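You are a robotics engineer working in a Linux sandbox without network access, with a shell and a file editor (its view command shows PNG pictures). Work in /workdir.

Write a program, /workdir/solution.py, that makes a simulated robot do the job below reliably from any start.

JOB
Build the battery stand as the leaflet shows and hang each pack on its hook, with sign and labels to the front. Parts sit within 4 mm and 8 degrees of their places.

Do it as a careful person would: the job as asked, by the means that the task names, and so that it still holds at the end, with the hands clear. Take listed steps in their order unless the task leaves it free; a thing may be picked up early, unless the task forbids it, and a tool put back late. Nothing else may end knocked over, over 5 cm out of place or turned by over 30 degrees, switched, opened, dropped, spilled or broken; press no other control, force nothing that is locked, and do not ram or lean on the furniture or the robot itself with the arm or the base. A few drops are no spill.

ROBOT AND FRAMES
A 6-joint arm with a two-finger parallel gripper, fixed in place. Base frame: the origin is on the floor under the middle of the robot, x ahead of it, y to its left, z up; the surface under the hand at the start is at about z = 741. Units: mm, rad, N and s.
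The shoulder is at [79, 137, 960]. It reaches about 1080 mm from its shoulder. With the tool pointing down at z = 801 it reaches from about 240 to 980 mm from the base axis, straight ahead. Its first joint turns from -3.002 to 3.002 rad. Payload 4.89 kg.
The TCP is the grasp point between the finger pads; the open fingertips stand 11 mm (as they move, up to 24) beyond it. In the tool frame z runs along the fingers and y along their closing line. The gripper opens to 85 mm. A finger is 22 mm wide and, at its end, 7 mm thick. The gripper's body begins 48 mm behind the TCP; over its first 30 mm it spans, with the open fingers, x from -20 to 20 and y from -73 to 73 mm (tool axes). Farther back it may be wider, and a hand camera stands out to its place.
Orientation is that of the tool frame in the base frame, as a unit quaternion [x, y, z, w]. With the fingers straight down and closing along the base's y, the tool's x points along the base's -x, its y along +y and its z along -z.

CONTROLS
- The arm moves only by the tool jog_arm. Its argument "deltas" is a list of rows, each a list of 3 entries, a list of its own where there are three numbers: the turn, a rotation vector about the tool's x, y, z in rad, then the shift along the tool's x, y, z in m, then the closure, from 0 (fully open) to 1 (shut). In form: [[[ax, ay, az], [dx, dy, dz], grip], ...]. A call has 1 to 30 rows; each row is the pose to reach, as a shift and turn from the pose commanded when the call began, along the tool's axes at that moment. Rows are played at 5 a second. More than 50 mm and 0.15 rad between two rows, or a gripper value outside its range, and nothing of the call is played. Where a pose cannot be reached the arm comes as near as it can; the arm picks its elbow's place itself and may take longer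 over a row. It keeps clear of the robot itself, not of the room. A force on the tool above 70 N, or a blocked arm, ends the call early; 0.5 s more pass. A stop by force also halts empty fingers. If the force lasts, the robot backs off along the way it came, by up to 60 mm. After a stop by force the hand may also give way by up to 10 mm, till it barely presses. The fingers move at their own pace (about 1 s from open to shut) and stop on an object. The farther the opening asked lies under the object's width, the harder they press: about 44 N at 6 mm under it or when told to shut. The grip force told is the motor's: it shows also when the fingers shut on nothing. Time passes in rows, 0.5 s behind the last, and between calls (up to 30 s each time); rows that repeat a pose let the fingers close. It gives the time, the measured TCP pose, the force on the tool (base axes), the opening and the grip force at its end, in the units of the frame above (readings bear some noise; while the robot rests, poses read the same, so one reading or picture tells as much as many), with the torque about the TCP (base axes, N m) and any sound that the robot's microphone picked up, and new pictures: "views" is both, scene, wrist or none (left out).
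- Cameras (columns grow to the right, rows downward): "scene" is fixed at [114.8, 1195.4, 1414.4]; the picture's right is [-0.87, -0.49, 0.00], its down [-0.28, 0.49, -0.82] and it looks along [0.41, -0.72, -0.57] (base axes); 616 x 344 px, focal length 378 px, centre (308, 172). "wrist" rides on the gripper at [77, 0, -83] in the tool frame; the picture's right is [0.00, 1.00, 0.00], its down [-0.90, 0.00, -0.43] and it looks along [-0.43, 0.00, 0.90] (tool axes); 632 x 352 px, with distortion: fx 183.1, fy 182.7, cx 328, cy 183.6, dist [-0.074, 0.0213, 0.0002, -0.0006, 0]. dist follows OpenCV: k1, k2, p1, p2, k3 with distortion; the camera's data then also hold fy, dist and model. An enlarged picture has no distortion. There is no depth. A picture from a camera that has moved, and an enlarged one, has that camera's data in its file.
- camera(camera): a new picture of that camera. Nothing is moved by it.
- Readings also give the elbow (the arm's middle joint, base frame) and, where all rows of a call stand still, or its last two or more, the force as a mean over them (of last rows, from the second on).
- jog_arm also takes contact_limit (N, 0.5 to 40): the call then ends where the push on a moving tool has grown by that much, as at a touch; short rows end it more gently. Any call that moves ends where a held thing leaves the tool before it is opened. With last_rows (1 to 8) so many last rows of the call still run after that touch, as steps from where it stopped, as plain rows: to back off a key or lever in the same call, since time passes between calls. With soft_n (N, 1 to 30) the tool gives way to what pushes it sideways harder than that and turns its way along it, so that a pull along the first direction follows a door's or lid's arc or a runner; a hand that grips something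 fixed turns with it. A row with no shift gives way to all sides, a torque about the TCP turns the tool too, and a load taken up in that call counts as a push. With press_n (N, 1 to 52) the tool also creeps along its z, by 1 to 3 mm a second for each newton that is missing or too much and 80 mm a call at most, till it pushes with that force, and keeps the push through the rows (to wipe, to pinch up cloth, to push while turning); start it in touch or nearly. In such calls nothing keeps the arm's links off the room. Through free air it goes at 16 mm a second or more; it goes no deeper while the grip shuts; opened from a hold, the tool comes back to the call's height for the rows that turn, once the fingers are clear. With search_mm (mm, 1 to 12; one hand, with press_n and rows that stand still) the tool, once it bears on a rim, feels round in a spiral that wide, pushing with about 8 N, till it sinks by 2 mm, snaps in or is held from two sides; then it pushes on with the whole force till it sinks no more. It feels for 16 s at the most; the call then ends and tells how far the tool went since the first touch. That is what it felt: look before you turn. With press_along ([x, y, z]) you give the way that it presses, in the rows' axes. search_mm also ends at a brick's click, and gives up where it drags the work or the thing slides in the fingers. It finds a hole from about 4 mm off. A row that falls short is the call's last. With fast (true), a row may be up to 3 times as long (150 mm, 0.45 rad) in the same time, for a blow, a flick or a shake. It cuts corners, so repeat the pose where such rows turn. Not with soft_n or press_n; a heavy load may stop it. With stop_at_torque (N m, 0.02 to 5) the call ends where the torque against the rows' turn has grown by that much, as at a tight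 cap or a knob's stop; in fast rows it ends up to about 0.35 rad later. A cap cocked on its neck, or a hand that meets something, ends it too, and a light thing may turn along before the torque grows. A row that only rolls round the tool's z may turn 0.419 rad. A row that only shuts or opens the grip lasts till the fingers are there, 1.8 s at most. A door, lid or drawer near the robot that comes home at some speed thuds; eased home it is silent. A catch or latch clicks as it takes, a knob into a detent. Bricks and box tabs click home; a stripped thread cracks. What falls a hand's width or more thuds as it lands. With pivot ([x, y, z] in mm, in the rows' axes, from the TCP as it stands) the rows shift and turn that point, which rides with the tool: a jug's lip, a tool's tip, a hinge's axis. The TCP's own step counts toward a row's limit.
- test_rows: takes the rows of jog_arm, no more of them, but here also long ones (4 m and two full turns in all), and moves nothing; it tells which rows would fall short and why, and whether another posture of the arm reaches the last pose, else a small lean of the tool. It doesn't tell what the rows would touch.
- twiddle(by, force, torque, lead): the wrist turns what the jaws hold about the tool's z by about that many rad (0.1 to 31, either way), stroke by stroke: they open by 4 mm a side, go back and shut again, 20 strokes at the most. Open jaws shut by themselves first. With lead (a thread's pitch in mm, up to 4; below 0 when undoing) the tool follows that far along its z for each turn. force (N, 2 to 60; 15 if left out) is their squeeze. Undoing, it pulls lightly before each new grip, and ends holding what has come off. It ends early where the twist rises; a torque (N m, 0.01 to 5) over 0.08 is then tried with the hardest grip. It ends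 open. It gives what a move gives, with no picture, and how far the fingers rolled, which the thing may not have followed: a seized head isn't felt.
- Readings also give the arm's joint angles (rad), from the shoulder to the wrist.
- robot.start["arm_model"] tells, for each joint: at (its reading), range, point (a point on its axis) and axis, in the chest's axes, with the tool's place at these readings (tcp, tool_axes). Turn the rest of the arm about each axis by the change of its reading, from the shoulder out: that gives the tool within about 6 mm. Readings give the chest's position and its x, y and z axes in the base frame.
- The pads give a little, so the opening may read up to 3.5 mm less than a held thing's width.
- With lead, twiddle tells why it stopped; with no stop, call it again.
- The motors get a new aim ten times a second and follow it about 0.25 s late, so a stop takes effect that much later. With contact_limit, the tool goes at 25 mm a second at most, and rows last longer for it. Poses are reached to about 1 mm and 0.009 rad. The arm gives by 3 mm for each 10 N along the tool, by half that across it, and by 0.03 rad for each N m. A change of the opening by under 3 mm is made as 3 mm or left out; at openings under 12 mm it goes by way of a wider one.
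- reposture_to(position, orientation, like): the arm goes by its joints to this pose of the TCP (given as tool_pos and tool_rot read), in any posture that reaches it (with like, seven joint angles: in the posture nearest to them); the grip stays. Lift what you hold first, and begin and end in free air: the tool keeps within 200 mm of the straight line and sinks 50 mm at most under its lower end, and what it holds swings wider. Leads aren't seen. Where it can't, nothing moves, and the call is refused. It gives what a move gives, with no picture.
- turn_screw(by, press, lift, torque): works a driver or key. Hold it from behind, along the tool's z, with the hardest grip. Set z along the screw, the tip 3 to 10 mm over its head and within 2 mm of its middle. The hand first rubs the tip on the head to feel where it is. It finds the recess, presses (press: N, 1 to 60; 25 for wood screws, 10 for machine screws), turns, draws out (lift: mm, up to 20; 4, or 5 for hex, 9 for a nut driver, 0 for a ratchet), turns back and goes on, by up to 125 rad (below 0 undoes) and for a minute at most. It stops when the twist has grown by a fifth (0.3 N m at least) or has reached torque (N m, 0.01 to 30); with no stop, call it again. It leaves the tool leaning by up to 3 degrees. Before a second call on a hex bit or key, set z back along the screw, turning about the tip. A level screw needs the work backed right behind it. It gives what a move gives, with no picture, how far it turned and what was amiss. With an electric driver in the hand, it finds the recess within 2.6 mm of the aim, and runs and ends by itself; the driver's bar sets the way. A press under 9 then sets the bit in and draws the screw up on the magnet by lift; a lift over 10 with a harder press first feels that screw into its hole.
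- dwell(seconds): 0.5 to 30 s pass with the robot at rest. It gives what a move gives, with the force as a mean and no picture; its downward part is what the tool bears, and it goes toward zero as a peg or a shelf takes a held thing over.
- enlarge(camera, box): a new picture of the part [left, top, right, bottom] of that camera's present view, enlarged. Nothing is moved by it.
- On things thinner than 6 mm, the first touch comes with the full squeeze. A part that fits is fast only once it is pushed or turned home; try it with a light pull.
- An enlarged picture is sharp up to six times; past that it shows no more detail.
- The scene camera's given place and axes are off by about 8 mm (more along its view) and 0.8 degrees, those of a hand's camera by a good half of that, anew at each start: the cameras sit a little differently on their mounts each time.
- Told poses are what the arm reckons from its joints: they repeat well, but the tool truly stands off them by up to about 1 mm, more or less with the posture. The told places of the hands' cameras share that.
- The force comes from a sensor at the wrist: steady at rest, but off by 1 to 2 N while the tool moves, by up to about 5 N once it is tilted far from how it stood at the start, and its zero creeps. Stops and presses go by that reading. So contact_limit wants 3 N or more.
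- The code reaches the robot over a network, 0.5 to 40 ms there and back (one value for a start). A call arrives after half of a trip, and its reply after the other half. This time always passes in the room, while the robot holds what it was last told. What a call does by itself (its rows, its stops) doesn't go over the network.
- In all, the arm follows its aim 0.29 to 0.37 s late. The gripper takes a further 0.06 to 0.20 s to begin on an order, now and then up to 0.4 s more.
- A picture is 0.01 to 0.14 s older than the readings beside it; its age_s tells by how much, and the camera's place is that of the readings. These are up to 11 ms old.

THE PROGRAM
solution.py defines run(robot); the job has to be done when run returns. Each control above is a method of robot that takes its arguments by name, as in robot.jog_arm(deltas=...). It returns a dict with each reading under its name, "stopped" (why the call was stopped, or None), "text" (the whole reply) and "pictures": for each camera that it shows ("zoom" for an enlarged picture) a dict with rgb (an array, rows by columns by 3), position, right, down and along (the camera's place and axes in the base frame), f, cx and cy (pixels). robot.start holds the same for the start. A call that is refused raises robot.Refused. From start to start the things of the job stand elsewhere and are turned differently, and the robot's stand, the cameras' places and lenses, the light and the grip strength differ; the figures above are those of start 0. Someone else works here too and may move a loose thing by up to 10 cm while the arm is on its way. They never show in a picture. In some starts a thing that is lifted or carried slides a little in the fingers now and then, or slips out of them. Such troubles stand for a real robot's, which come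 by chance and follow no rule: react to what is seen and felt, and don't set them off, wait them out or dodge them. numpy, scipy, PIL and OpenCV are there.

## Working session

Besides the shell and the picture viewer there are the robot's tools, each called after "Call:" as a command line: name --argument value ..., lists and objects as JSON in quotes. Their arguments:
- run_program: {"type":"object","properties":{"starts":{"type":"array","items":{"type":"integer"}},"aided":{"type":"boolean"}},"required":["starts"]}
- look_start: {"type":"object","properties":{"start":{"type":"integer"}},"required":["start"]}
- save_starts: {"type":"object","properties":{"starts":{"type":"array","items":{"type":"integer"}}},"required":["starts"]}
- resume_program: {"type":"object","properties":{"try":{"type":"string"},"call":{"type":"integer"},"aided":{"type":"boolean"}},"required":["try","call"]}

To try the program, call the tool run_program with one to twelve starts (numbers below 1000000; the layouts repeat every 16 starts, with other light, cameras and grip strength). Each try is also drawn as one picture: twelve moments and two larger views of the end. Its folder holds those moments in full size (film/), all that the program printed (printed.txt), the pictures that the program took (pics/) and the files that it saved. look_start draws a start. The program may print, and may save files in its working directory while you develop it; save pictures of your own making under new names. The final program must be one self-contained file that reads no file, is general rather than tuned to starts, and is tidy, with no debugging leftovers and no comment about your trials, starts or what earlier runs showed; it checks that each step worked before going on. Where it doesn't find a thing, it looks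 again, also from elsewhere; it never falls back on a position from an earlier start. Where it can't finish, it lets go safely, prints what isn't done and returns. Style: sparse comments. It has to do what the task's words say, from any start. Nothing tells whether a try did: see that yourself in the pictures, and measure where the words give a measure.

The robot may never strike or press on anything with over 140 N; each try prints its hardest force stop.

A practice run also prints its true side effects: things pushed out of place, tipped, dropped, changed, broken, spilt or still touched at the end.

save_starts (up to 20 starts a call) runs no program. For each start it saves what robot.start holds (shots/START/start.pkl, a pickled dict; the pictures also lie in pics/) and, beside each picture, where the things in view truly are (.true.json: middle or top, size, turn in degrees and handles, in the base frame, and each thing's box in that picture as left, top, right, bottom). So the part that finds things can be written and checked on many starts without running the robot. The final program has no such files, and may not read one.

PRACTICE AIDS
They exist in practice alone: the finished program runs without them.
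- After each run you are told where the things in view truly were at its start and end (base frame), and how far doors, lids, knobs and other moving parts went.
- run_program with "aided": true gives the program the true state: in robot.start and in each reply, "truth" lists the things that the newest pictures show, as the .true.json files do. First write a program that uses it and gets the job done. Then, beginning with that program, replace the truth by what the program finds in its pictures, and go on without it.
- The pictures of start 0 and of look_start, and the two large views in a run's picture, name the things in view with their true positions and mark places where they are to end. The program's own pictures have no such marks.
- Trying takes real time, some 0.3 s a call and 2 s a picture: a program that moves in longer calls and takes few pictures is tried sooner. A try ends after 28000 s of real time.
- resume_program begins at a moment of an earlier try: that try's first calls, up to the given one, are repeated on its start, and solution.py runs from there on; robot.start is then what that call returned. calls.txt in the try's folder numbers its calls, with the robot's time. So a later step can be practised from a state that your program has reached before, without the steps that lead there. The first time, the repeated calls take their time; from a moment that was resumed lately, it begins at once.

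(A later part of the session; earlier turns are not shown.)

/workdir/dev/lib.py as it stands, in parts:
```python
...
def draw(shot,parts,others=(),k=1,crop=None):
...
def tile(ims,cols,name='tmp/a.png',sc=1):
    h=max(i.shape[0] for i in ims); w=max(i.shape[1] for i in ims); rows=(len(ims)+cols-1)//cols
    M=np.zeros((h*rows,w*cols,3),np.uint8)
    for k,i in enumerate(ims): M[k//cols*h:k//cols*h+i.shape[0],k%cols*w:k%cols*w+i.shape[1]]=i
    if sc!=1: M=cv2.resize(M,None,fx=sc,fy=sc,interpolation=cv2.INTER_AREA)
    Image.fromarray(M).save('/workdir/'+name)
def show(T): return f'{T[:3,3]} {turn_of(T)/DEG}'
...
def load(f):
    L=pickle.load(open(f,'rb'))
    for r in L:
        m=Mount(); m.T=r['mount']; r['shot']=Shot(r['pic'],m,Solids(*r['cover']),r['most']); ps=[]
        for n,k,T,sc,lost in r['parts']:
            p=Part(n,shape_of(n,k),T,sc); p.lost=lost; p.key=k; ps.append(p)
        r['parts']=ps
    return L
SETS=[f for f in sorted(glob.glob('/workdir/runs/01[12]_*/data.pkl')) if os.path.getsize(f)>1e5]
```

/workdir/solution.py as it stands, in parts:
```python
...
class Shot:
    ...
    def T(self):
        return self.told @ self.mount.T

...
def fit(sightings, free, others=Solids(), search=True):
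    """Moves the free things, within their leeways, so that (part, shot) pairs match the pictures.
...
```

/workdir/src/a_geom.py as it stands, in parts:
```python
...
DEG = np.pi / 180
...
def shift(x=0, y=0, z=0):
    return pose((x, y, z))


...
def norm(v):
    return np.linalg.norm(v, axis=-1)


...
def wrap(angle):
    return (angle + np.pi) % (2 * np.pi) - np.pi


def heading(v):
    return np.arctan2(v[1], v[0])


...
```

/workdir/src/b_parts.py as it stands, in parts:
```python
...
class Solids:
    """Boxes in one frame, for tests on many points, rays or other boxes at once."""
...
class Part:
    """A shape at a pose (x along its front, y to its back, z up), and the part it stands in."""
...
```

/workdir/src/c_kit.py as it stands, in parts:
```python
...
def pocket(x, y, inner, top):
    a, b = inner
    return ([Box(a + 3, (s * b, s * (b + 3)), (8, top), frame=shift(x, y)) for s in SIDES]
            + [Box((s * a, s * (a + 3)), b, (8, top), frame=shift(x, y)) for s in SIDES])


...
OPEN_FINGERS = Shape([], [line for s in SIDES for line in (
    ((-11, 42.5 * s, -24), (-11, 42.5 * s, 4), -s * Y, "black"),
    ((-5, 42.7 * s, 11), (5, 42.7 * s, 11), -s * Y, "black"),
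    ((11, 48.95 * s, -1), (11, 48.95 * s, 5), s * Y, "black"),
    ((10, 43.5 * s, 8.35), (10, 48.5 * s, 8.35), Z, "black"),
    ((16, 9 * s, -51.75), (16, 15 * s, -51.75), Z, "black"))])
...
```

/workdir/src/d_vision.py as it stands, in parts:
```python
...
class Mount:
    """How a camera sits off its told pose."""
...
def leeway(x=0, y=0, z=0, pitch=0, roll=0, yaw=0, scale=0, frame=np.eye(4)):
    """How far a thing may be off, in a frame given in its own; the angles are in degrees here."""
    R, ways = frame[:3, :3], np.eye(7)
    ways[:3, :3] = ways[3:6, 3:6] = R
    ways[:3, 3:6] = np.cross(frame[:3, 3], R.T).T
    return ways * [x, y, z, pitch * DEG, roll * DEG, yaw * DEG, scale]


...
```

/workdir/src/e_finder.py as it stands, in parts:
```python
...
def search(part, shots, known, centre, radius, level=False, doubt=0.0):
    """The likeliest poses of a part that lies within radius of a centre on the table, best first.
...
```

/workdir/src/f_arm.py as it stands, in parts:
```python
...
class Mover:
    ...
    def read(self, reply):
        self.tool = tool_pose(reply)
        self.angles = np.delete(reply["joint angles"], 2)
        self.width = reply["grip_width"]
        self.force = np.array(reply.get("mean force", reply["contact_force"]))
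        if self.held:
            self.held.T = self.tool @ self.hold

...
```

```bash
cd /workdir && for f in runs/01[12]_*/printed.txt; do echo $f $(head -1 $f); done; python - <<'E'
exec(open('dev/lib.py').read())
ims=[]
for f in SETS:
    L=load(f); print(f.split('/')[-2],show(L[5]['mount']))
    r=L[0]; r['shot'].mount.T=L[5]['mount']; ims+=[draw(r['shot'],[Part('f',OPEN_FINGERS,r['tool'])])]+[L[k]['pic']['rgb'] for k in(3,4,6)]
tile(ims,4,sc=.5)
E
```

```text
runs/011_start5/printed.txt 0.8826512912122748 0.8778083329285014
runs/012_start11/printed.txt 0.9557647696687162 0.9503104024960604
runs/012_start13/printed.txt 0.7386780937019437 0.8085367922924803
runs/012_start2/printed.txt TROUBLE there is no free way for the arm
runs/012_start28/printed.txt 0.9306112270478992 0.9329940791062585
runs/012_start3/printed.txt 0.8831094064947913 0.8605789173388342
runs/012_start8/printed.txt 0.5458882553902051 0.5117089049382777
runs/012_start9/printed.txt 0.9528476428110706 0.9447283223437426
011_start5 [-3.07  4.99  8.07] [ 0.43 -0.28 -0.2 ]
012_start11 [ 1.78 -0.93  6.63] [ 0.45 -0.41 -0.27]
012_start13 [-1.18  2.44 11.84] [-0.1  -0.28  0.15]
012_start28 [-0.79  2.69  5.78] [ 0.54  0.12 -0.17]
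012_start3 [-0.21 -2.4  -7.47] [-0.46 -0.13  0.6 ]
012_start8 [ 4.63 -1.7   2.3 ] [-0.26  0.36  0.01]
012_start9 [ 0.67  0.15 -1.43] [-0.2   0.01  0.11]
```

View /workdir/tmp/a.png

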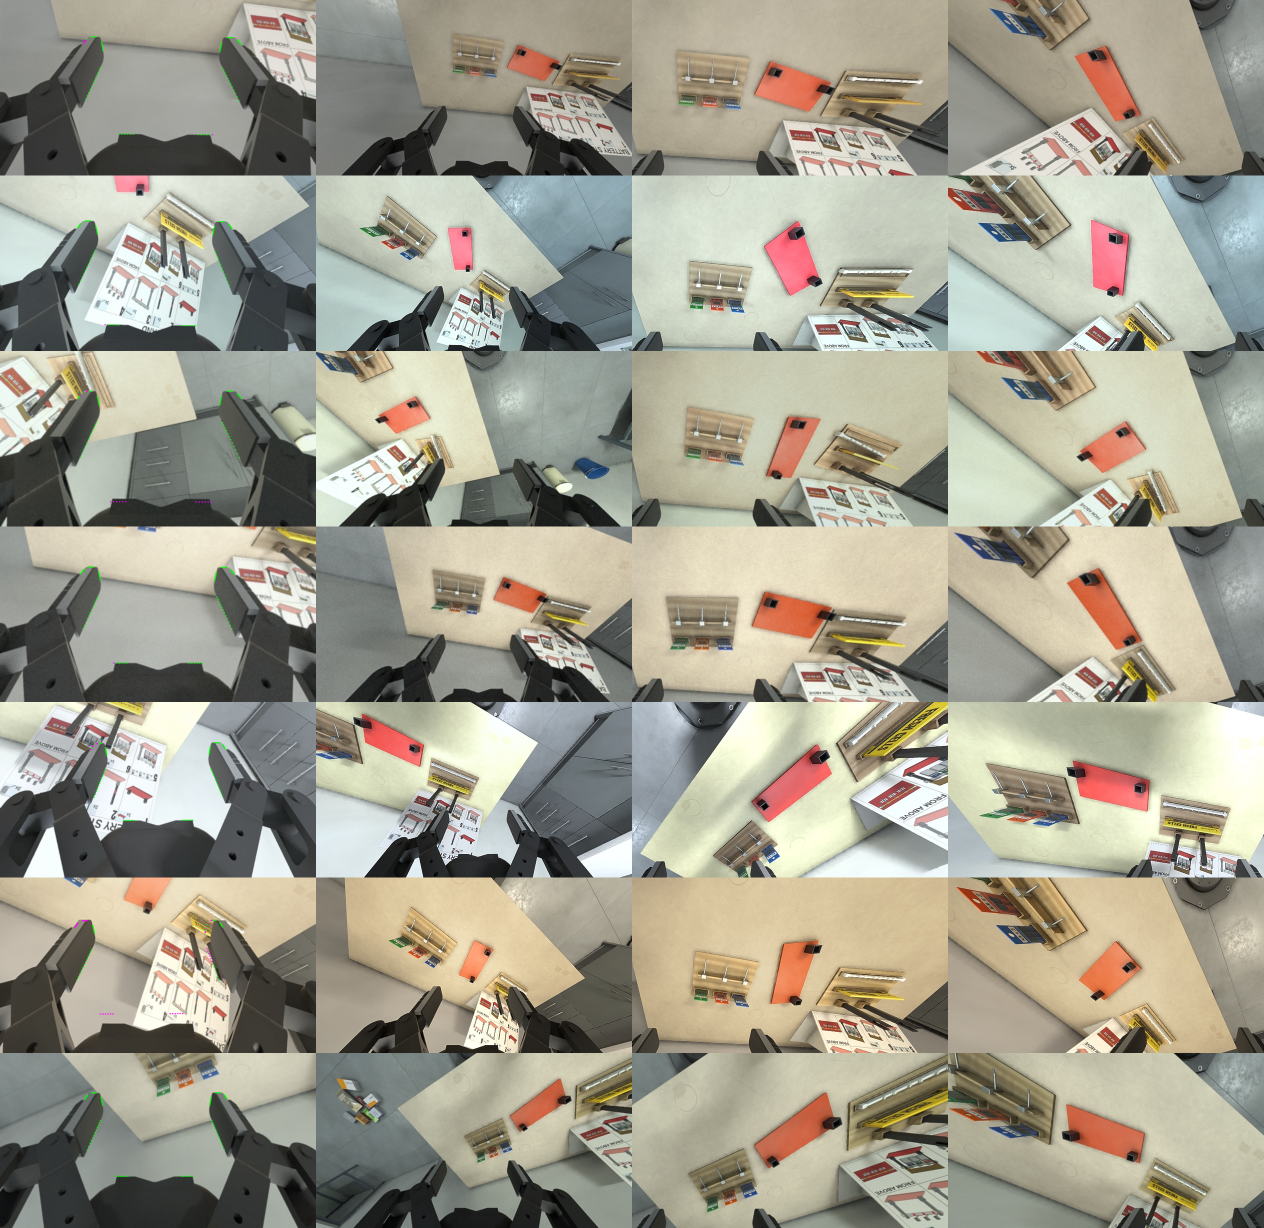

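```bash
cd /workdir && sed -i 's/(8, top), frame=shift(x, y))/(8, top), "wood", frame=shift(x, y))/' src/c_kit.py && cat > dev/t_survey.py <<'E'
exec(open('dev/lib.py').read())
ims=[]
for f in SETS[int(sys.argv[1])::2]:
    L=load(f); m=Mount(); fing=Part('f',OPEN_FINGERS,L[0]['tool'])
    for r in L: r['shot'].mount=m
    fs=[(fing,r['shot']) for r in L[:3]]; res=[]; t0=time.time()
    for z in(-12,-6,0,6,12):
      for y in(-4,4):
        m.T=shift(0,y,z); fit(fs[:1],{m:leeway(4,3,3,.5,.5,.5)}); res.append((fit(fs,{m:leeway(1,1,1,.3,.3,.3)}),m.T))
    m.T=max(res,key=lambda r:r[0])[1]
    print(f.split('/')[-2],np.array([r[0] for r in res]),show(m.T),'%.1fs'%(time.time()-t0))
    P={p.name:p for p in L[0]['parts']}; c=L[3]['tool'][:3,3]*(1.2,1.2,0)+Z*741
    known=Solids()
    for name,rs,rad in(('foot',L[3:4],700),('foot',L[4:7],150),('fb',L[3:7],550),('hb',L[3:7],550)):
        p=P[name]; shots=[r['shot'] for r in rs]
        res=search(Part(name,p.shape,scale=.96 if name=='foot' else k),shots,known,c,rad,True,14 if name=='foot' else 0); out=[]
        for mm,g in res[:4]:
            sc=fit([(g,x) for x in shots],{g:leeway(1,1,1,0,0,1,.003)},known,False)
            out.append('%.2f/%.2f e%.0f y%.0f'%(mm,sc,norm(g.centre-p.centre),wrap(heading(g.T[:3,0])-heading(p.T[:3,0]))/DEG))
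        g=res[0][1]; print('  ',name,out,'%.3f %.3f'%(g.scale,p.scale))
        if name=='foot': c=g.T[:3,3].copy(); k=g.scale
        if len(rs)==1: c[2]=741
        else: known=known+g.solids
E
export OMP_NUM_THREADS=1; python dev/t_survey.py 0 > tmp/n.txt 2>&1 & cd /workdir; python dev/t_survey.py 1 > tmp/f.txt 2>/dev/null; wait; cat tmp/n.txt tmp/f.txt
```

```text
011_start5 [0.33 0.3  0.85 0.4  0.85 0.87 0.87 0.87 0.86 0.87] [-3.07  5.    8.07] [ 0.44 -0.28 -0.2 ] 0.3s
   foot ['0.47/0.80 e2 y0', '0.47/0.80 e22 y0', '0.47/0.80 e7 y0', '0.26/0.46 e425 y-91'] 0.941 0.943
   foot ['0.45/0.77 e3 y0', '0.20/0.49 e59 y-180', '0.18/0.30 e267 y13', '0.18/0.34 e112 y-73'] 0.938 0.943
   fb ['0.29/0.45 e4 y0', '0.27/0.45 e4 y0', '0.23/0.45 e2 y0', '0.21/0.45 e2 y0'] 0.943 0.943
   hb ['0.23/0.42 e3 y1', '0.14/0.28 e73 y0', '0.12/0.27 e483 y-10', '0.12/0.28 e549 y-163'] 0.939 0.943
012_start13 [0.32 0.24 0.34 0.24 0.44 0.87 0.87 0.87 0.87 0.87] [-1.33  3.94 11.28] [ 0.78 -0.22  0.11] 0.2s
   foot ['0.48/0.84 e6 y-0', '0.48/0.84 e18 y-0', '0.48/0.84 e22 y-0', '0.47/0.83 e27 y-0'] 0.932 0.939
   foot ['0.47/0.78 e10 y-0', '0.20/0.33 e174 y169', '0.20/0.32 e168 y173', '0.20/0.33 e177 y168'] 0.921 0.939
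   fb ['0.26/0.43 e10 y-0', '0.26/0.43 e12 y-0', '0.14/0.27 e34 y-3', '0.13/0.23 e80 y-3'] 0.925 0.939
   hb ['0.23/0.46 e10 y0', '0.15/0.27 e72 y0', '0.12/0.22 e528 y-9', '0.12/0.22 e529 y-11'] 0.927 0.939
012_start3 [0.85 0.85 0.85 0.85 0.85 0.85 0.83 0.4  0.31 0.4 ] [-0.18 -2.4  -7.45] [-0.45 -0.13  0.6 ] 0.3s
   foot ['0.46/0.89 e33 y0', '0.29/0.43 e308 y-177', '0.29/0.44 e308 y-177', '0.29/0.43 e307 y-177'] 0.903 0.963
   foot ['0.45/0.71 e5 y-0', '0.42/0.70 e3 y-0', '0.38/0.68 e2 y-0', '0.31/0.51 e13 y0'] 0.967 0.963
   fb ['0.30/0.50 e6 y0', '0.30/0.50 e7 y-0', '0.22/0.42 e8 y-3', '0.18/0.32 e18 y-179'] 0.975 0.963
   hb ['0.28/0.47 e7 y0', '0.28/0.47 e6 y0', '0.19/0.31 e24 y180', '0.18/0.34 e110 y-180'] 0.973 0.963
012_start9 [0.94 0.94 0.94 0.94 0.94 0.94 0.94 0.94 0.93 0.94] [ 0.68  0.14 -1.43] [-0.21  0.01  0.12] 0.3s
   foot ['0.49/0.87 e21 y0', '0.49/0.87 e11 y0', '0.26/0.33 e270 y167', '0.26/0.44 e268 y-13'] 0.967 0.934
   foot ['0.52/0.87 e4 y0', '0.20/0.32 e269 y-13', '0.18/0.36 e297 y-12', '0.18/0.33 e278 y-13'] 0.937 0.934
   fb ['0.32/0.49 e5 y0', '0.32/0.49 e4 y0', '0.29/0.49 e4 y-0', '0.22/0.35 e14 y0'] 0.946 0.934
   hb ['0.35/0.51 e5 y0', '0.24/0.36 e107 y-180', '0.19/0.35 e108 y-180', '0.19/0.33 e73 y-0'] 0.940 0.934
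012_start11 [0.43 0.19 0.32 0.32 0.95 0.94 0.95 0.95 0.92 0.95] [ 1.8  -0.92  6.63] [ 0.46 -0.42 -0.27] 0.3s
   foot ['0.47/0.88 e7 y0', '0.47/0.88 e4 y0', '0.47/0.87 e10 y0', '0.30/0.43 e324 y-110'] 0.915 0.930
   foot ['0.46/0.85 e7 y0', '0.42/0.85 e6 y0', '0.36/0.84 e6 y0', '0.34/0.84 e5 y0'] 0.917 0.930
   fb ['0.30/0.51 e11 y-0', '0.30/0.51 e10 y-0', '0.27/0.51 e9 y-0', '0.23/0.36 e33 y-1'] 0.921 0.930
   hb ['0.33/0.53 e8 y0', '0.22/0.39 e95 y180', '0.22/0.39 e96 y180', '0.20/0.37 e22 y-0'] 0.921 0.930
012_start28 [0.32 0.2  0.92 0.31 0.93 0.93 0.93 0.93 0.92 0.93] [-0.82  2.69  5.78] [ 0.54  0.14 -0.18] 0.2s
   foot ['0.45/0.82 e5 y-0', '0.45/0.82 e22 y-0', '0.45/0.82 e14 y-0', '0.24/0.31 e326 y94'] 0.999 1.000
   foot ['0.46/0.80 e3 y-0', '0.40/0.79 e3 y-0', '0.27/0.41 e22 y-0', '0.20/0.42 e197 y4'] 0.994 1.000
   fb ['0.29/0.47 e5 y-0', '0.28/0.47 e5 y-0', '0.26/0.47 e4 y-0', '0.23/0.47 e4 y-0'] 1.000 1.000
   hb ['0.26/0.44 e4 y-0', '0.15/0.27 e78 y-1', '0.13/0.27 e78 y-0', '0.11/0.28 e601 y-12'] 0.995 1.000
012_start8 [0.22 0.23 0.51 0.31 0.51 0.51 0.77 0.77 0.75 0.77] [2.5  0.62 8.07] [ 0.19  0.15 -0.31] 0.3s
   foot ['0.55/0.85 e15 y0', '0.55/0.86 e6 y0', '0.26/0.40 e237 y178', '0.26/0.43 e453 y58'] 0.902 0.930
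   foot ['0.53/0.83 e8 y-0', '0.48/0.82 e7 y-0', '0.28/0.55 e52 y180', '0.22/0.38 e84 y-95'] 0.914 0.930
   fb ['0.29/0.52 e13 y-1', '0.28/0.52 e11 y-1', '0.24/0.52 e13 y-0', '0.21/0.47 e17 y-0'] 0.919 0.930
   hb ['0.31/0.51 e10 y-0', '0.30/0.51 e9 y-0', '0.21/0.38 e94 y180', '0.19/0.36 e8 y6'] 0.913 0.930
```

```bash
cd /workdir && ls && wc -l src/*.py dev/*.py && cat src/a_geom.py src/b_parts.py
```

```text
dev
old
pics
runs
shots
solution.py
src
start0
tmp
   89 src/a_geom.py
  131 src/b_parts.py
   78 src/c_kit.py
  183 src/d_vision.py
  138 src/e_finder.py
  184 src/f_arm.py
   52 src/g_observer.py
   83 src/h_handler.py
   36 dev/base0.py
   37 dev/collect.py
   40 dev/collect2.py
   62 dev/collect3.py
   64 dev/lib.py
   16 dev/mont.py
  195 dev/proto.py
  213 dev/survey.py
   18 dev/t_find.py
   23 dev/t_survey.py
   13 dev/tab.py
   13 dev/tile.py
 1668 total
"""Builds the battery stand from its leaflet. Lengths are in mm, angles in rad."""
import functools
import itertools

import cv2
import numpy as np
from scipy import ndimage
from scipy.spatial.transform import Rotation

X, Y, Z = np.eye(3)
DEG = np.pi / 180
SIDES = (-1, 1)
CUBE = np.array(list(itertools.product(SIDES, repeat=3)))


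class Trouble(Exception):
    """A step that did not work out."""


# ---------------------------------------------------------------- geometry

def pose(at=(0, 0, 0), rot=None):
    T = np.eye(4)
    T[:3, 3] = at
    if rot is not None:
        T[:3, :3] = rot
    return T


def shift(x=0, y=0, z=0):
    return pose((x, y, z))


def turn(vector):
    return pose(rot=cv2.Rodrigues(np.array(vector, float))[0])


def turn_of(T):
    return Rotation.from_matrix(T[:3, :3]).as_rotvec()


def inv(T):
    return pose(-T[:3, :3].T @ T[:3, 3], T[:3, :3].T)


def apply(T, points):
    return np.asarray(points, float) @ T[:3, :3].T + T[:3, 3]


def norm(v):
    return np.linalg.norm(v, axis=-1)


def unit(v):
    return v / np.maximum(norm(v), 1e-9)[..., None]


def wrap(angle):
    return (angle + np.pi) % (2 * np.pi) - np.pi


def heading(v):
    return np.arctan2(v[1], v[0])


def upright(at, yaw):
    return pose(at) @ turn(Z * yaw)


def swing(a, b):
    """The shortest turn from direction a to direction b, as a rotation vector."""
    axis = np.cross(a, b)
    return unit(axis) * np.arctan2(norm(axis), a @ b)


def hand(at, yaw, tilt=0.0):
    """A tool pose whose camera faces yaw and whose fingers lean that way by tilt."""
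    return upright(at, yaw) @ turn(Y * (np.pi - tilt))



def direction(azimuth, tilt):
    """The unit vector that leans from straight up by tilt, toward azimuth."""
    return np.array([np.cos(azimuth) * np.sin(tilt), np.sin(azimuth) * np.sin(tilt), np.cos(tilt)])


def lean(T):
    """How far a tool pose is from pointing straight down."""
    return np.arccos(np.clip(-T[2, 2], -1, 1))


class Box:
    """A rounded box; unpainted ones only stand in the way and are not looked for."""

    def __init__(self, x, y, z, paint=None, radius=0.0, frame=np.eye(4)):
        low, high = np.array([sorted(v) if np.ndim(v) else (-v, v) for v in (x, y, z)], float).T
        self.frame = frame @ pose((low + high) / 2)
        self.half = (high - low) / 2
        self.paint, self.radius = paint, radius


class Solids:
    """Boxes in one frame, for tests on many points, rays or other boxes at once."""

    def __init__(self, frames=(), halves=()):
        self.frames = np.reshape(frames, (-1, 4, 4))
        self.halves = np.reshape(halves, (-1, 3))
        self.centres, self.axes = self.frames[:, :3, 3], self.frames[:, :3, :3]

    @classmethod
    def of(cls, boxes):
        return cls([box.frame for box in boxes], [box.half for box in boxes])

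    def __add__(self, other):
        return Solids(np.concatenate([self.frames, other.frames]), np.vstack([self.halves, other.halves]))

    def moved(self, T, scale=1.0):
        frames = self.frames.copy()
        frames[:, :3, 3] *= scale
        return Solids(T @ frames, self.halves * scale)

    def local(self, points):
        return (points[None] - self.centres[:, None]) @ self.axes

    def distances(self, points):
        return norm(np.maximum(np.abs(self.local(points)) - self.halves[:, None], 0))

    def contain(self, points):
        return (self.distances(points) == 0).any(axis=0)

    def hide(self, points, eye):
        start = self.local(eye[None])
        way = self.local(points) - start + 1e-9
        a, b = (-self.halves[:, None] - start) / way, (self.halves[:, None] - start) / way
        enter, leave = np.minimum(a, b).max(axis=2), np.maximum(a, b).min(axis=2)
        return ((0 < enter) & (enter < leave) & (enter < 1)).any(axis=0)

    def gap(self, other, limit=30.0):
        """The least room between these boxes and the others, up to limit; negative on overlap."""
        j, i = np.nonzero(other.distances(self.centres) - norm(self.halves) < limit)
        A, B = self.axes[i].transpose(0, 2, 1), other.axes[j].transpose(0, 2, 1)
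        crossed = np.cross(A[:, :, None], B[:, None]).reshape(-1, 9, 3)
        lines = np.concatenate([A, B, unit(crossed + 1e-6 * A[:, :1])], axis=1)
        room = (np.abs(lines @ (self.centres[i] - other.centres[j])[..., None])
                - np.abs(lines @ self.axes[i]) @ self.halves[i, :, None]
                - np.abs(lines @ other.axes[j]) @ other.halves[j, :, None])
        return room.max(axis=1).min(initial=limit)


class Shape:
    """Boxes, with points inside them and along their edges to look for in pictures.

    pinches: (closing axis, width, spot) for each way to grip it, the usual one first.
    twin: it is the same when turned front to back. label: the box that is printed on at its front."""

    def __init__(self, boxes, outlines=(), pinches=(), twin=False, label=None):
        self.boxes, self.pinches, self.twin, self.label = boxes, pinches, twin, label
        self.solids = Solids.of(boxes)
        painted = [box for box in boxes if box.paint]
        rows = [row for box in painted for row in self.edges(box)]
        for start, end, out, paint in outlines:
            start, end, out = (np.array(v, float) for v in (start, end, out))
            rows += [(p, unit(end - start), out, 0 * out, 0 * out, 0, paint) for p in self.spread(start, end)]
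        if rows:
            (self.points, self.tangents, self.a, self.b, self.air,
             self.radii, self.paints) = map(np.array, zip(*rows))
        if painted:
            self.corners = np.vstack([apply(box.frame, CUBE * box.half) for box in painted])
            self.centre = (self.corners.min(axis=0) + self.corners.max(axis=0)) / 2

    def edges(self, box):
        """Rows of point, tangent, the two faces' normals, the way into the open, radius and paint."""
        for i, sa, sb in itertools.product(range(3), SIDES, SIDES):
            j, k = (i + 1) % 3, (i + 2) % 3
            axes, reach = box.frame[:3, :3].T, box.half[i] - box.radius
            if reach < 0.5:
                continue
            a, b = sa * axes[j], sb * axes[k]
            middle = box.frame[:3, 3] + a * box.half[j] + b * box.half[k]
            points = self.spread(middle - reach * axes[i], middle + reach * axes[i])
            sides = np.array([a + b, a - b, b - a])
            vacant = np.array([~self.solids.contain(points + 0.1 * side) for side in sides]).T
            for point, free in zip(points, vacant):
                if free.sum() % 2:
                    radius = box.radius * free[0]
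                    yield point - radius * (a + b), axes[i], a, b, sides[free][0], radius, box.paint

    @staticmethod
    def spread(start, end):
        count = int(np.ceil(2.2 * np.sqrt(norm(end - start))))
        return start + np.outer((np.arange(count) + 1) / (count + 1), end - start)


class Part:
    """A shape at a pose (x along its front, y to its back, z up), and the part it stands in."""

    def __init__(self, name, shape, T=np.eye(4), scale=1.0, base=None):
        self.name, self.shape, self.T, self.scale, self.base = name, shape, T, scale, base
        self.lost = False

    @property
    def centre(self):
        return self.world(self.shape.centre)

    @property
    def corners(self):
        return self.world(self.shape.corners)

    @property
    def solids(self):
        return self.shape.solids.moved(self.T, self.scale)

    def at(self, x=0, y=0, z=0):
        return self.T @ pose(np.array([x, y, z]) * self.scale)

    def world(self, points):
        return apply(self.T, np.array(points) * self.scale)

    def placed(self, T):
        return Part(self.name, self.shape, T, self.scale)
```

```bash
cd /workdir && cat src/c_kit.py src/d_vision.py
```

```text
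# ---------------------------------------------------------------- the kit, at scale 1

HOOK_PLACES = {"orange": -58, "green": 0, "blue": 58}


def pocket(x, y, inner, top):
    a, b = inner
    return ([Box(a + 3, (s * b, s * (b + 3)), (8, top), "wood", frame=shift(x, y)) for s in SIDES]
            + [Box((s * a, s * (a + 3)), b, (8, top), "wood", frame=shift(x, y)) for s in SIDES])


FOOT = Shape([Box(122, 58, (0, 12), "red", 1.3)]
             + [Box(12.3, 12.3, (12, 50), "black", frame=shift(100 * s, 30)) for s in SIDES])
POST = Shape([Box(8, 8, (0, 137), "black")] + [Box(8, (3.4 * s, 8 * s), (137, 175), "black") for s in SIDES],
             pinches=[(axis, 16, (0, 0, z)) for z in (140, 120, 95) for axis in (1, 0)], twin=True)
BAR = Shape([Box(109.2, 3, (0, 22), "white", 0.5)]
            + [Box((109.2 * s, 121 * s), 5.7, (0, 22), "white", 1.0) for s in SIDES]
            + [Box(1.6, 3, (22, 27), "white", frame=shift(x + 12.5 * s))
               for x in HOOK_PLACES.values() for s in SIDES],
            pinches=[(1, 6, (x, 0, 18.5)) for x in (0, -29, 29)] + [(2, 22, (29 * s, 0, 11)) for s in SIDES],
            twin=True)
HOOK = Shape([Box(8, 6.5, (20, 28), "steel", 0.6),
              Box(2, (-4, -50), (6, 10), "steel", 2),
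              Box(2, (2, -11), 2, "steel", 2, shift(0, -48.5, 8) @ turn(-X * 13.5 * DEG))]
             + [Box(8, (3.5 * s, 6.5 * s), (0, 20), "steel") for s in SIDES],
             pinches=[(1, 13, (0, 0, 22.5)), (0, 16, (0, 0, 20))])
SIGN = Shape([Box(108, 3, (20, 68), "yellow", 0.5)]
             + [Box((91.2 * s, 108 * s), 3, (0, 20), "yellow") for s in SIDES]
             + [Box((80 * s, 91.2 * s), 5, (0, 20), "yellow") for s in SIDES],
             pinches=[(1, 6, (x, 0, 42)) for x in (0, -29, 29)] + [(2, 48, (29 * s, 0, 44)) for s in SIDES],
             label=Box(85, 3, (34, 54)))
PACKS = {paint: Shape([Box(24, 1.5, (0, 92), paint, 0.4), Box(23, 8, (0, 60))],
                      pinches=[(1, 3, (18 * s, 0, 74)) for s in SIDES] + [(0, 48, (0, 0, z)) for z in (50, 30)],
                      label=Box(19, 1.5, (63, 72)))
         for paint in HOOK_PLACES}
FRAME_BOARD = Shape([Box(135, 85, (0, 8), "wood", 0.8)] + pocket(0, 0, (108.6, 5.6), 21)
                    + pocket(0, -62, (121.6, 6.4), 14)
                    + pocket(-50, 60, (8.6, 8.6), 36) + pocket(50, 60, (8.6, 8.6), 36))
HOOK_BOARD = Shape([Box(120, 90, (0, 8), "wood", 0.8), Box(102, (-18, -12), (8, 42), "wood", 0.5)]
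                   + [box for x in (-78, 0, 78) for box in pocket(x, 55, (24.6, 8.6), 26)])

# Generous bounds, from the frame board, on the leaflet and on the wall with its shelf.
LEAFLET = Shape([Box(270, (0, 30), (0, 335), frame=shift(0, 108) @ turn(-X * 36 * DEG))])
WALL = Shape([Box(1500, (340, 600), (0, 1200)), Box(1500, (140, 600), (570, 1200))])
TABLE = Shape([Box(2000, 2000, (-50, 0))])
PEDESTAL = Shape([Box((-160, 170), 150, (0, 1000))])
TABLE_HEIGHT = 741

CAMERA = pose((77, 0.5, -83.2), np.array([[0, 1, 0], [-0.9027, 0, -0.4303], [-0.4303, 0, 0.9027]]).T)
OPEN_FINGERS = Shape([], [line for s in SIDES for line in (
    ((-11, 42.5 * s, -24), (-11, 42.5 * s, 4), -s * Y, "black"),
    ((-5, 42.7 * s, 11), (5, 42.7 * s, 11), -s * Y, "black"),
    ((11, 48.95 * s, -1), (11, 48.95 * s, 5), s * Y, "black"),
    ((10, 43.5 * s, 8.35), (10, 48.5 * s, 8.35), Z, "black"),
    ((16, 9 * s, -51.75), (16, 15 * s, -51.75), Z, "black"))])


def fingertip(width):
    """How far the fingertips stand beyond the TCP at this opening."""
    return np.sqrt(57.15 ** 2 - (width / 2 - 5) ** 2) - 32.7


@functools.lru_cache(maxsize=200)
def gripper(width):
    """The bulk of the hand and its camera at this opening, in the tool's frame."""
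    y, z = width / 2, fingertip(width)
    boxes = [Box(20, 20, (-52, -62)), Box(38, 43, (-60, -150)), Box(42, 42, (-150, -300)),
             Box(24, 23, (-30, -1), frame=CAMERA), Box((30, 90), 15, (-105, -150))]
    for s in SIDES:
        boxes += [Box(11, (s * y, s * (y + 6.5)), (z - 4, z - 38)),
                  Box(7, (s * y, s * (y + 6.5)), (z, z - 4)),
                  Box(8, (s * (y + 6), s * (y + 13)), (z - 10, z - 40)),
                  Box(20, (s * (y + 1), s * (y + 16)), (z - 37, -62)),
                  Box(14, (s * (y + 10), s * (y + 31)), (z - 45, z - 68)),
                  Box(14, (s * 20, s * max(y + 31, 64)), (z - 68, -90))]
    return Solids.of(boxes)

# ---------------------------------------------------------------- seeing

TINTS = {"red": (4, -4, 0), "orange": (4, -4, 0), "yellow": (0, 6, -6), "green": (-6, 6, 0), "blue": (-5, 0, 5),
         "black": (-3, -3, 0), "white": (-9, 0, 12), "steel": (-12, 0, 12), "wood": (12, -18, 0)}


def tint(rgb, paint):
    """A number that is higher, by one or more, on this paint than on what lies around it."""
    return np.log(rgb + 12) @ np.float32(TINTS[paint])


def camera_pose(picture):
    return pose(picture["position"], np.array([picture[k] for k in ("right", "down", "along")]).T)


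class Shot:
    """An undistorted picture, shrunk to a focal length of `most` pixels at the most.

    Shots from one camera share its `mount`; `cover` is the robot's own bulk at the time."""

    def __init__(self, picture, mount, cover, most=np.inf):
        k = min(1.0, most / picture["f"])
        rgb = cv2.resize(picture["rgb"].astype(np.float32), None, fx=k, fy=k, interpolation=cv2.INTER_AREA)
        self.rgb = cv2.GaussianBlur(rgb, (0, 0), 0.7)
        self.told, self.mount, self.cover = camera_pose(picture), mount, cover
        self.f, self.centre = picture["f"] * k, np.array([picture["cx"], picture["cy"]]) * k - 0.5

    @property
    def T(self):
        return self.told @ self.mount.T

    def project(self, points):
        q = apply(inv(self.T), points)
        return q[..., :2] / np.maximum(q[..., 2:], 1) * self.f + self.centre

    def inside(self, pixels, border=3):
        return ((pixels > border) & (pixels < np.array(self.rgb.shape[1::-1]) - 1 - border)).all(axis=-1)

    def sample(self, pixels, image=None):
        flat = pixels.reshape(len(pixels), -1, 2).astype(np.float32)
        out = cv2.remap(self.rgb if image is None else image, flat, None, cv2.INTER_LINEAR,
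                        borderMode=cv2.BORDER_REPLICATE)
        return out.reshape(pixels.shape[:-1] + out.shape[2:])


class Mount:
    """How a camera sits off its told pose."""

    def __init__(self):
        self.T, self.scale = np.eye(4), 1.0


class Edges:
    """A part's edges as a shot should show them, and the contrast found across each."""
    STEP = 0.5

    def __init__(self, part, shot, solids):
        shape, self.part, self.shot = part.shape, part, shot
        eye = shot.T[:3, 3]
        view = unit(apply(inv(part.T), eye) / part.scale - shape.points)
        a, b = (view * shape.a).sum(1), (view * shape.b).sum(1)
        drawn = norm(shape.b) == 0
        crease = (a > 0) & (b > 0)
        out = unit(np.where((crease | drawn)[:, None], shape.a + shape.b,
                            np.abs(b)[:, None] * shape.a + np.abs(a)[:, None] * shape.b))
        local = shape.points + shape.radii[:, None] * out
        keep = drawn | (a * b < 0) | (np.minimum(a, b) > 0.12) & (shape.radii < 1.2)
        keep &= shot.inside(shot.project(part.world(local)))
        keep[keep] = drawn[keep] | ~solids.hide(part.world((local + 0.5 * (shape.air + view))[keep]), eye)
        self.index = np.flatnonzero(keep)
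        self.count = len(self.index)
        self.local, self.crease, self.paints = local[keep], crease[keep], shape.paints[keep]
        self.pixels = shot.project(part.world(self.local))
        self.along = unit(shot.project(part.world(self.local + shape.tangents[keep])) - self.pixels)
        self.normal = self.along[:, ::-1] * (1, -1)
        outward = shot.project(part.world(self.local + out[keep])) - self.pixels
        self.normal *= np.sign((self.normal * outward).sum(1))[:, None]
        self.weight = np.where(self.crease, 0.5, 1.0)

    def slopes(self, thing):
        """Pixels across each edge for a unit of shift, turn or growth of a part or mount."""
        shot, part = self.shot, self.part
        q = apply(inv(shot.T), part.world(self.local))
        pull = np.c_[self.normal, -(self.normal * q[:, :2]).sum(1) / q[:, 2]] * shot.f / q[:, 2:]
        if thing is shot.mount:
            return -np.c_[pull, np.cross(q, pull), np.zeros(self.count)]
        if thing is not part:
            return np.zeros((self.count, 7))
        pull = pull @ shot.T[:3, :3].T @ part.T[:3, :3]
        return np.c_[pull, np.cross(self.local * part.scale, pull), (self.local * pull).sum(1)]

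    def measure(self, reach):
        self.offsets = np.arange(-reach, reach + 0.1, self.STEP)
        wide = np.arange(-reach - 2.5, reach + 2.6, self.STEP)
        line = self.pixels[:, None] + wide[:, None] * self.normal[:, None]
        rgb = sum(self.shot.sample(line + k * self.along[:, None]) for k in (-1.6, 0, 1.6)) / 3
        slope = norm(rgb[:, 7:-3] - rgb[:, 3:-7])
        contrast = slope / np.sqrt(rgb[:, 5:-5].mean(2) + 30)
        strength = contrast ** 2 / (contrast ** 2 + 0.8) * (0.7 + 0.3 * np.tanh(contrast / 4))
        for paint in set(self.paints):
            rows = (self.paints == paint) & ~self.crease
            value = tint(rgb[rows], paint)
            strength[rows] *= 0.62 + 0.38 * np.tanh(value[:, :-10] - value[:, 10:])
        left, right = np.roll(slope, 1, 1), np.roll(slope, -1, 1)
        peak = (slope > left) & (slope >= right) & self.shot.inside(line[:, 5:-5], 1)
        peak &= slope > 0.3 * ndimage.maximum_filter1d(slope, 15, axis=1)
        peak[:, [0, -1]] = False
        self.strength = strength * peak
        self.places = self.offsets + peak * self.STEP * (right - left) / (4 * slope - 2 * (left + right) + 1e-6)

    def spread(self, width):
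        """Edge strength by offset, each peak widened to `width` pixels."""
        size = int(2 * width / self.STEP)
        bowl = -0.5 * (np.arange(-size, size + 1) * self.STEP / width) ** 2
        return np.exp(ndimage.grey_dilation(np.log(self.strength + 1e-3), structure=bowl[None]))

    def nearest(self, moved, width):
        merit = self.strength * np.exp(-0.5 * ((self.places - moved[:, None]) / width) ** 2)
        pick = np.arange(self.count), merit.argmax(1)
        return self.places[pick], merit[pick]


def nudge(thing, step):
    thing.T = thing.T @ pose(step[:3]) @ turn(step[3:6])
    thing.scale += step[6]


def leeway(x=0, y=0, z=0, pitch=0, roll=0, yaw=0, scale=0, frame=np.eye(4)):
    """How far a thing may be off, in a frame given in its own; the angles are in degrees here."""
    R, ways = frame[:3, :3], np.eye(7)
    ways[:3, :3] = ways[3:6, 3:6] = R
    ways[:3, 3:6] = np.cross(frame[:3, 3], R.T).T
    return ways * [x, y, z, pitch * DEG, roll * DEG, yaw * DEG, scale]


def best_guess(groups, slopes, total):
    """The move, in units of leeway, that lays the most edges onto contrast."""
    rng = np.random.default_rng(0)
    swings = np.concatenate([norm(J) for J in slopes])
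    picks = -total[None]
    for size in (1.3, 0.4, 0.15, 0.06):
        width = float(np.clip(np.median(swings) * size * 0.2, 1.0, 8))
        tries = np.vstack([picks, picks[rng.integers(len(picks), size=1200)]
                           + size * rng.standard_normal((1200, len(total)))])
        merit = 0
        for group, J in zip(groups, slopes):
            rows = np.arange(0, group.count, 1 + len(swings) // 900)
            table = (group.spread(width) * group.weight[:, None])[rows]
            columns = np.rint((J[rows] @ tries.T - group.offsets[0]) / group.STEP).astype(int)
            merit += np.take_along_axis(table, columns.clip(0, table.shape[1] - 1), 1).mean(0) * group.count
        merit = merit / len(swings) - 0.004 * ((tries + total) ** 2).sum(1)
        picks = tries[np.argsort(-merit)[:20]]
    return picks[0]


def fit(sightings, free, others=Solids(), search=True):
    """Moves the free things, within their leeways, so that (part, shot) pairs match the pictures.

    Returns the share of the edges that lie on contrast afterwards."""
    total = np.zeros(7 * len(free))
    score = 0.0
    for width in (None, 2.0, 1.2, 1.0)[0 if search else 1:]:
        groups = [Edges(part, shot, part.solids + others + shot.cover) for part, shot in sightings]
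        groups = [g for g in groups if g.count]
        if sum(g.count for g in groups) < 12:
            return 0.0
        slopes = [np.hstack([g.slopes(thing) @ room for thing, room in free.items()]) for g in groups]
        for group, J in zip(groups, slopes):
            group.measure(int(3 * width + 1 if width else np.clip(3 * np.percentile(norm(J), 80), 6, 90)))
        step = np.zeros_like(total) if width else best_guess(groups, slopes, total)
        for _ in range(4 if width else 0):
            found = [g.nearest(J @ step, width) for g, J in zip(groups, slopes)]
            places, merit = (np.concatenate(v) for v in zip(*found))
            J, weight = np.vstack(slopes), np.concatenate([g.weight for g in groups])
            score = merit @ weight / weight.sum()
            weighted = J.T * merit * weight / 2
            step = np.linalg.solve(weighted @ J + np.eye(len(total)), weighted @ places - total)
        total += step
        for (thing, room), share in zip(free.items(), step.reshape(-1, 7)):
            nudge(thing, room @ share)
    return score
```

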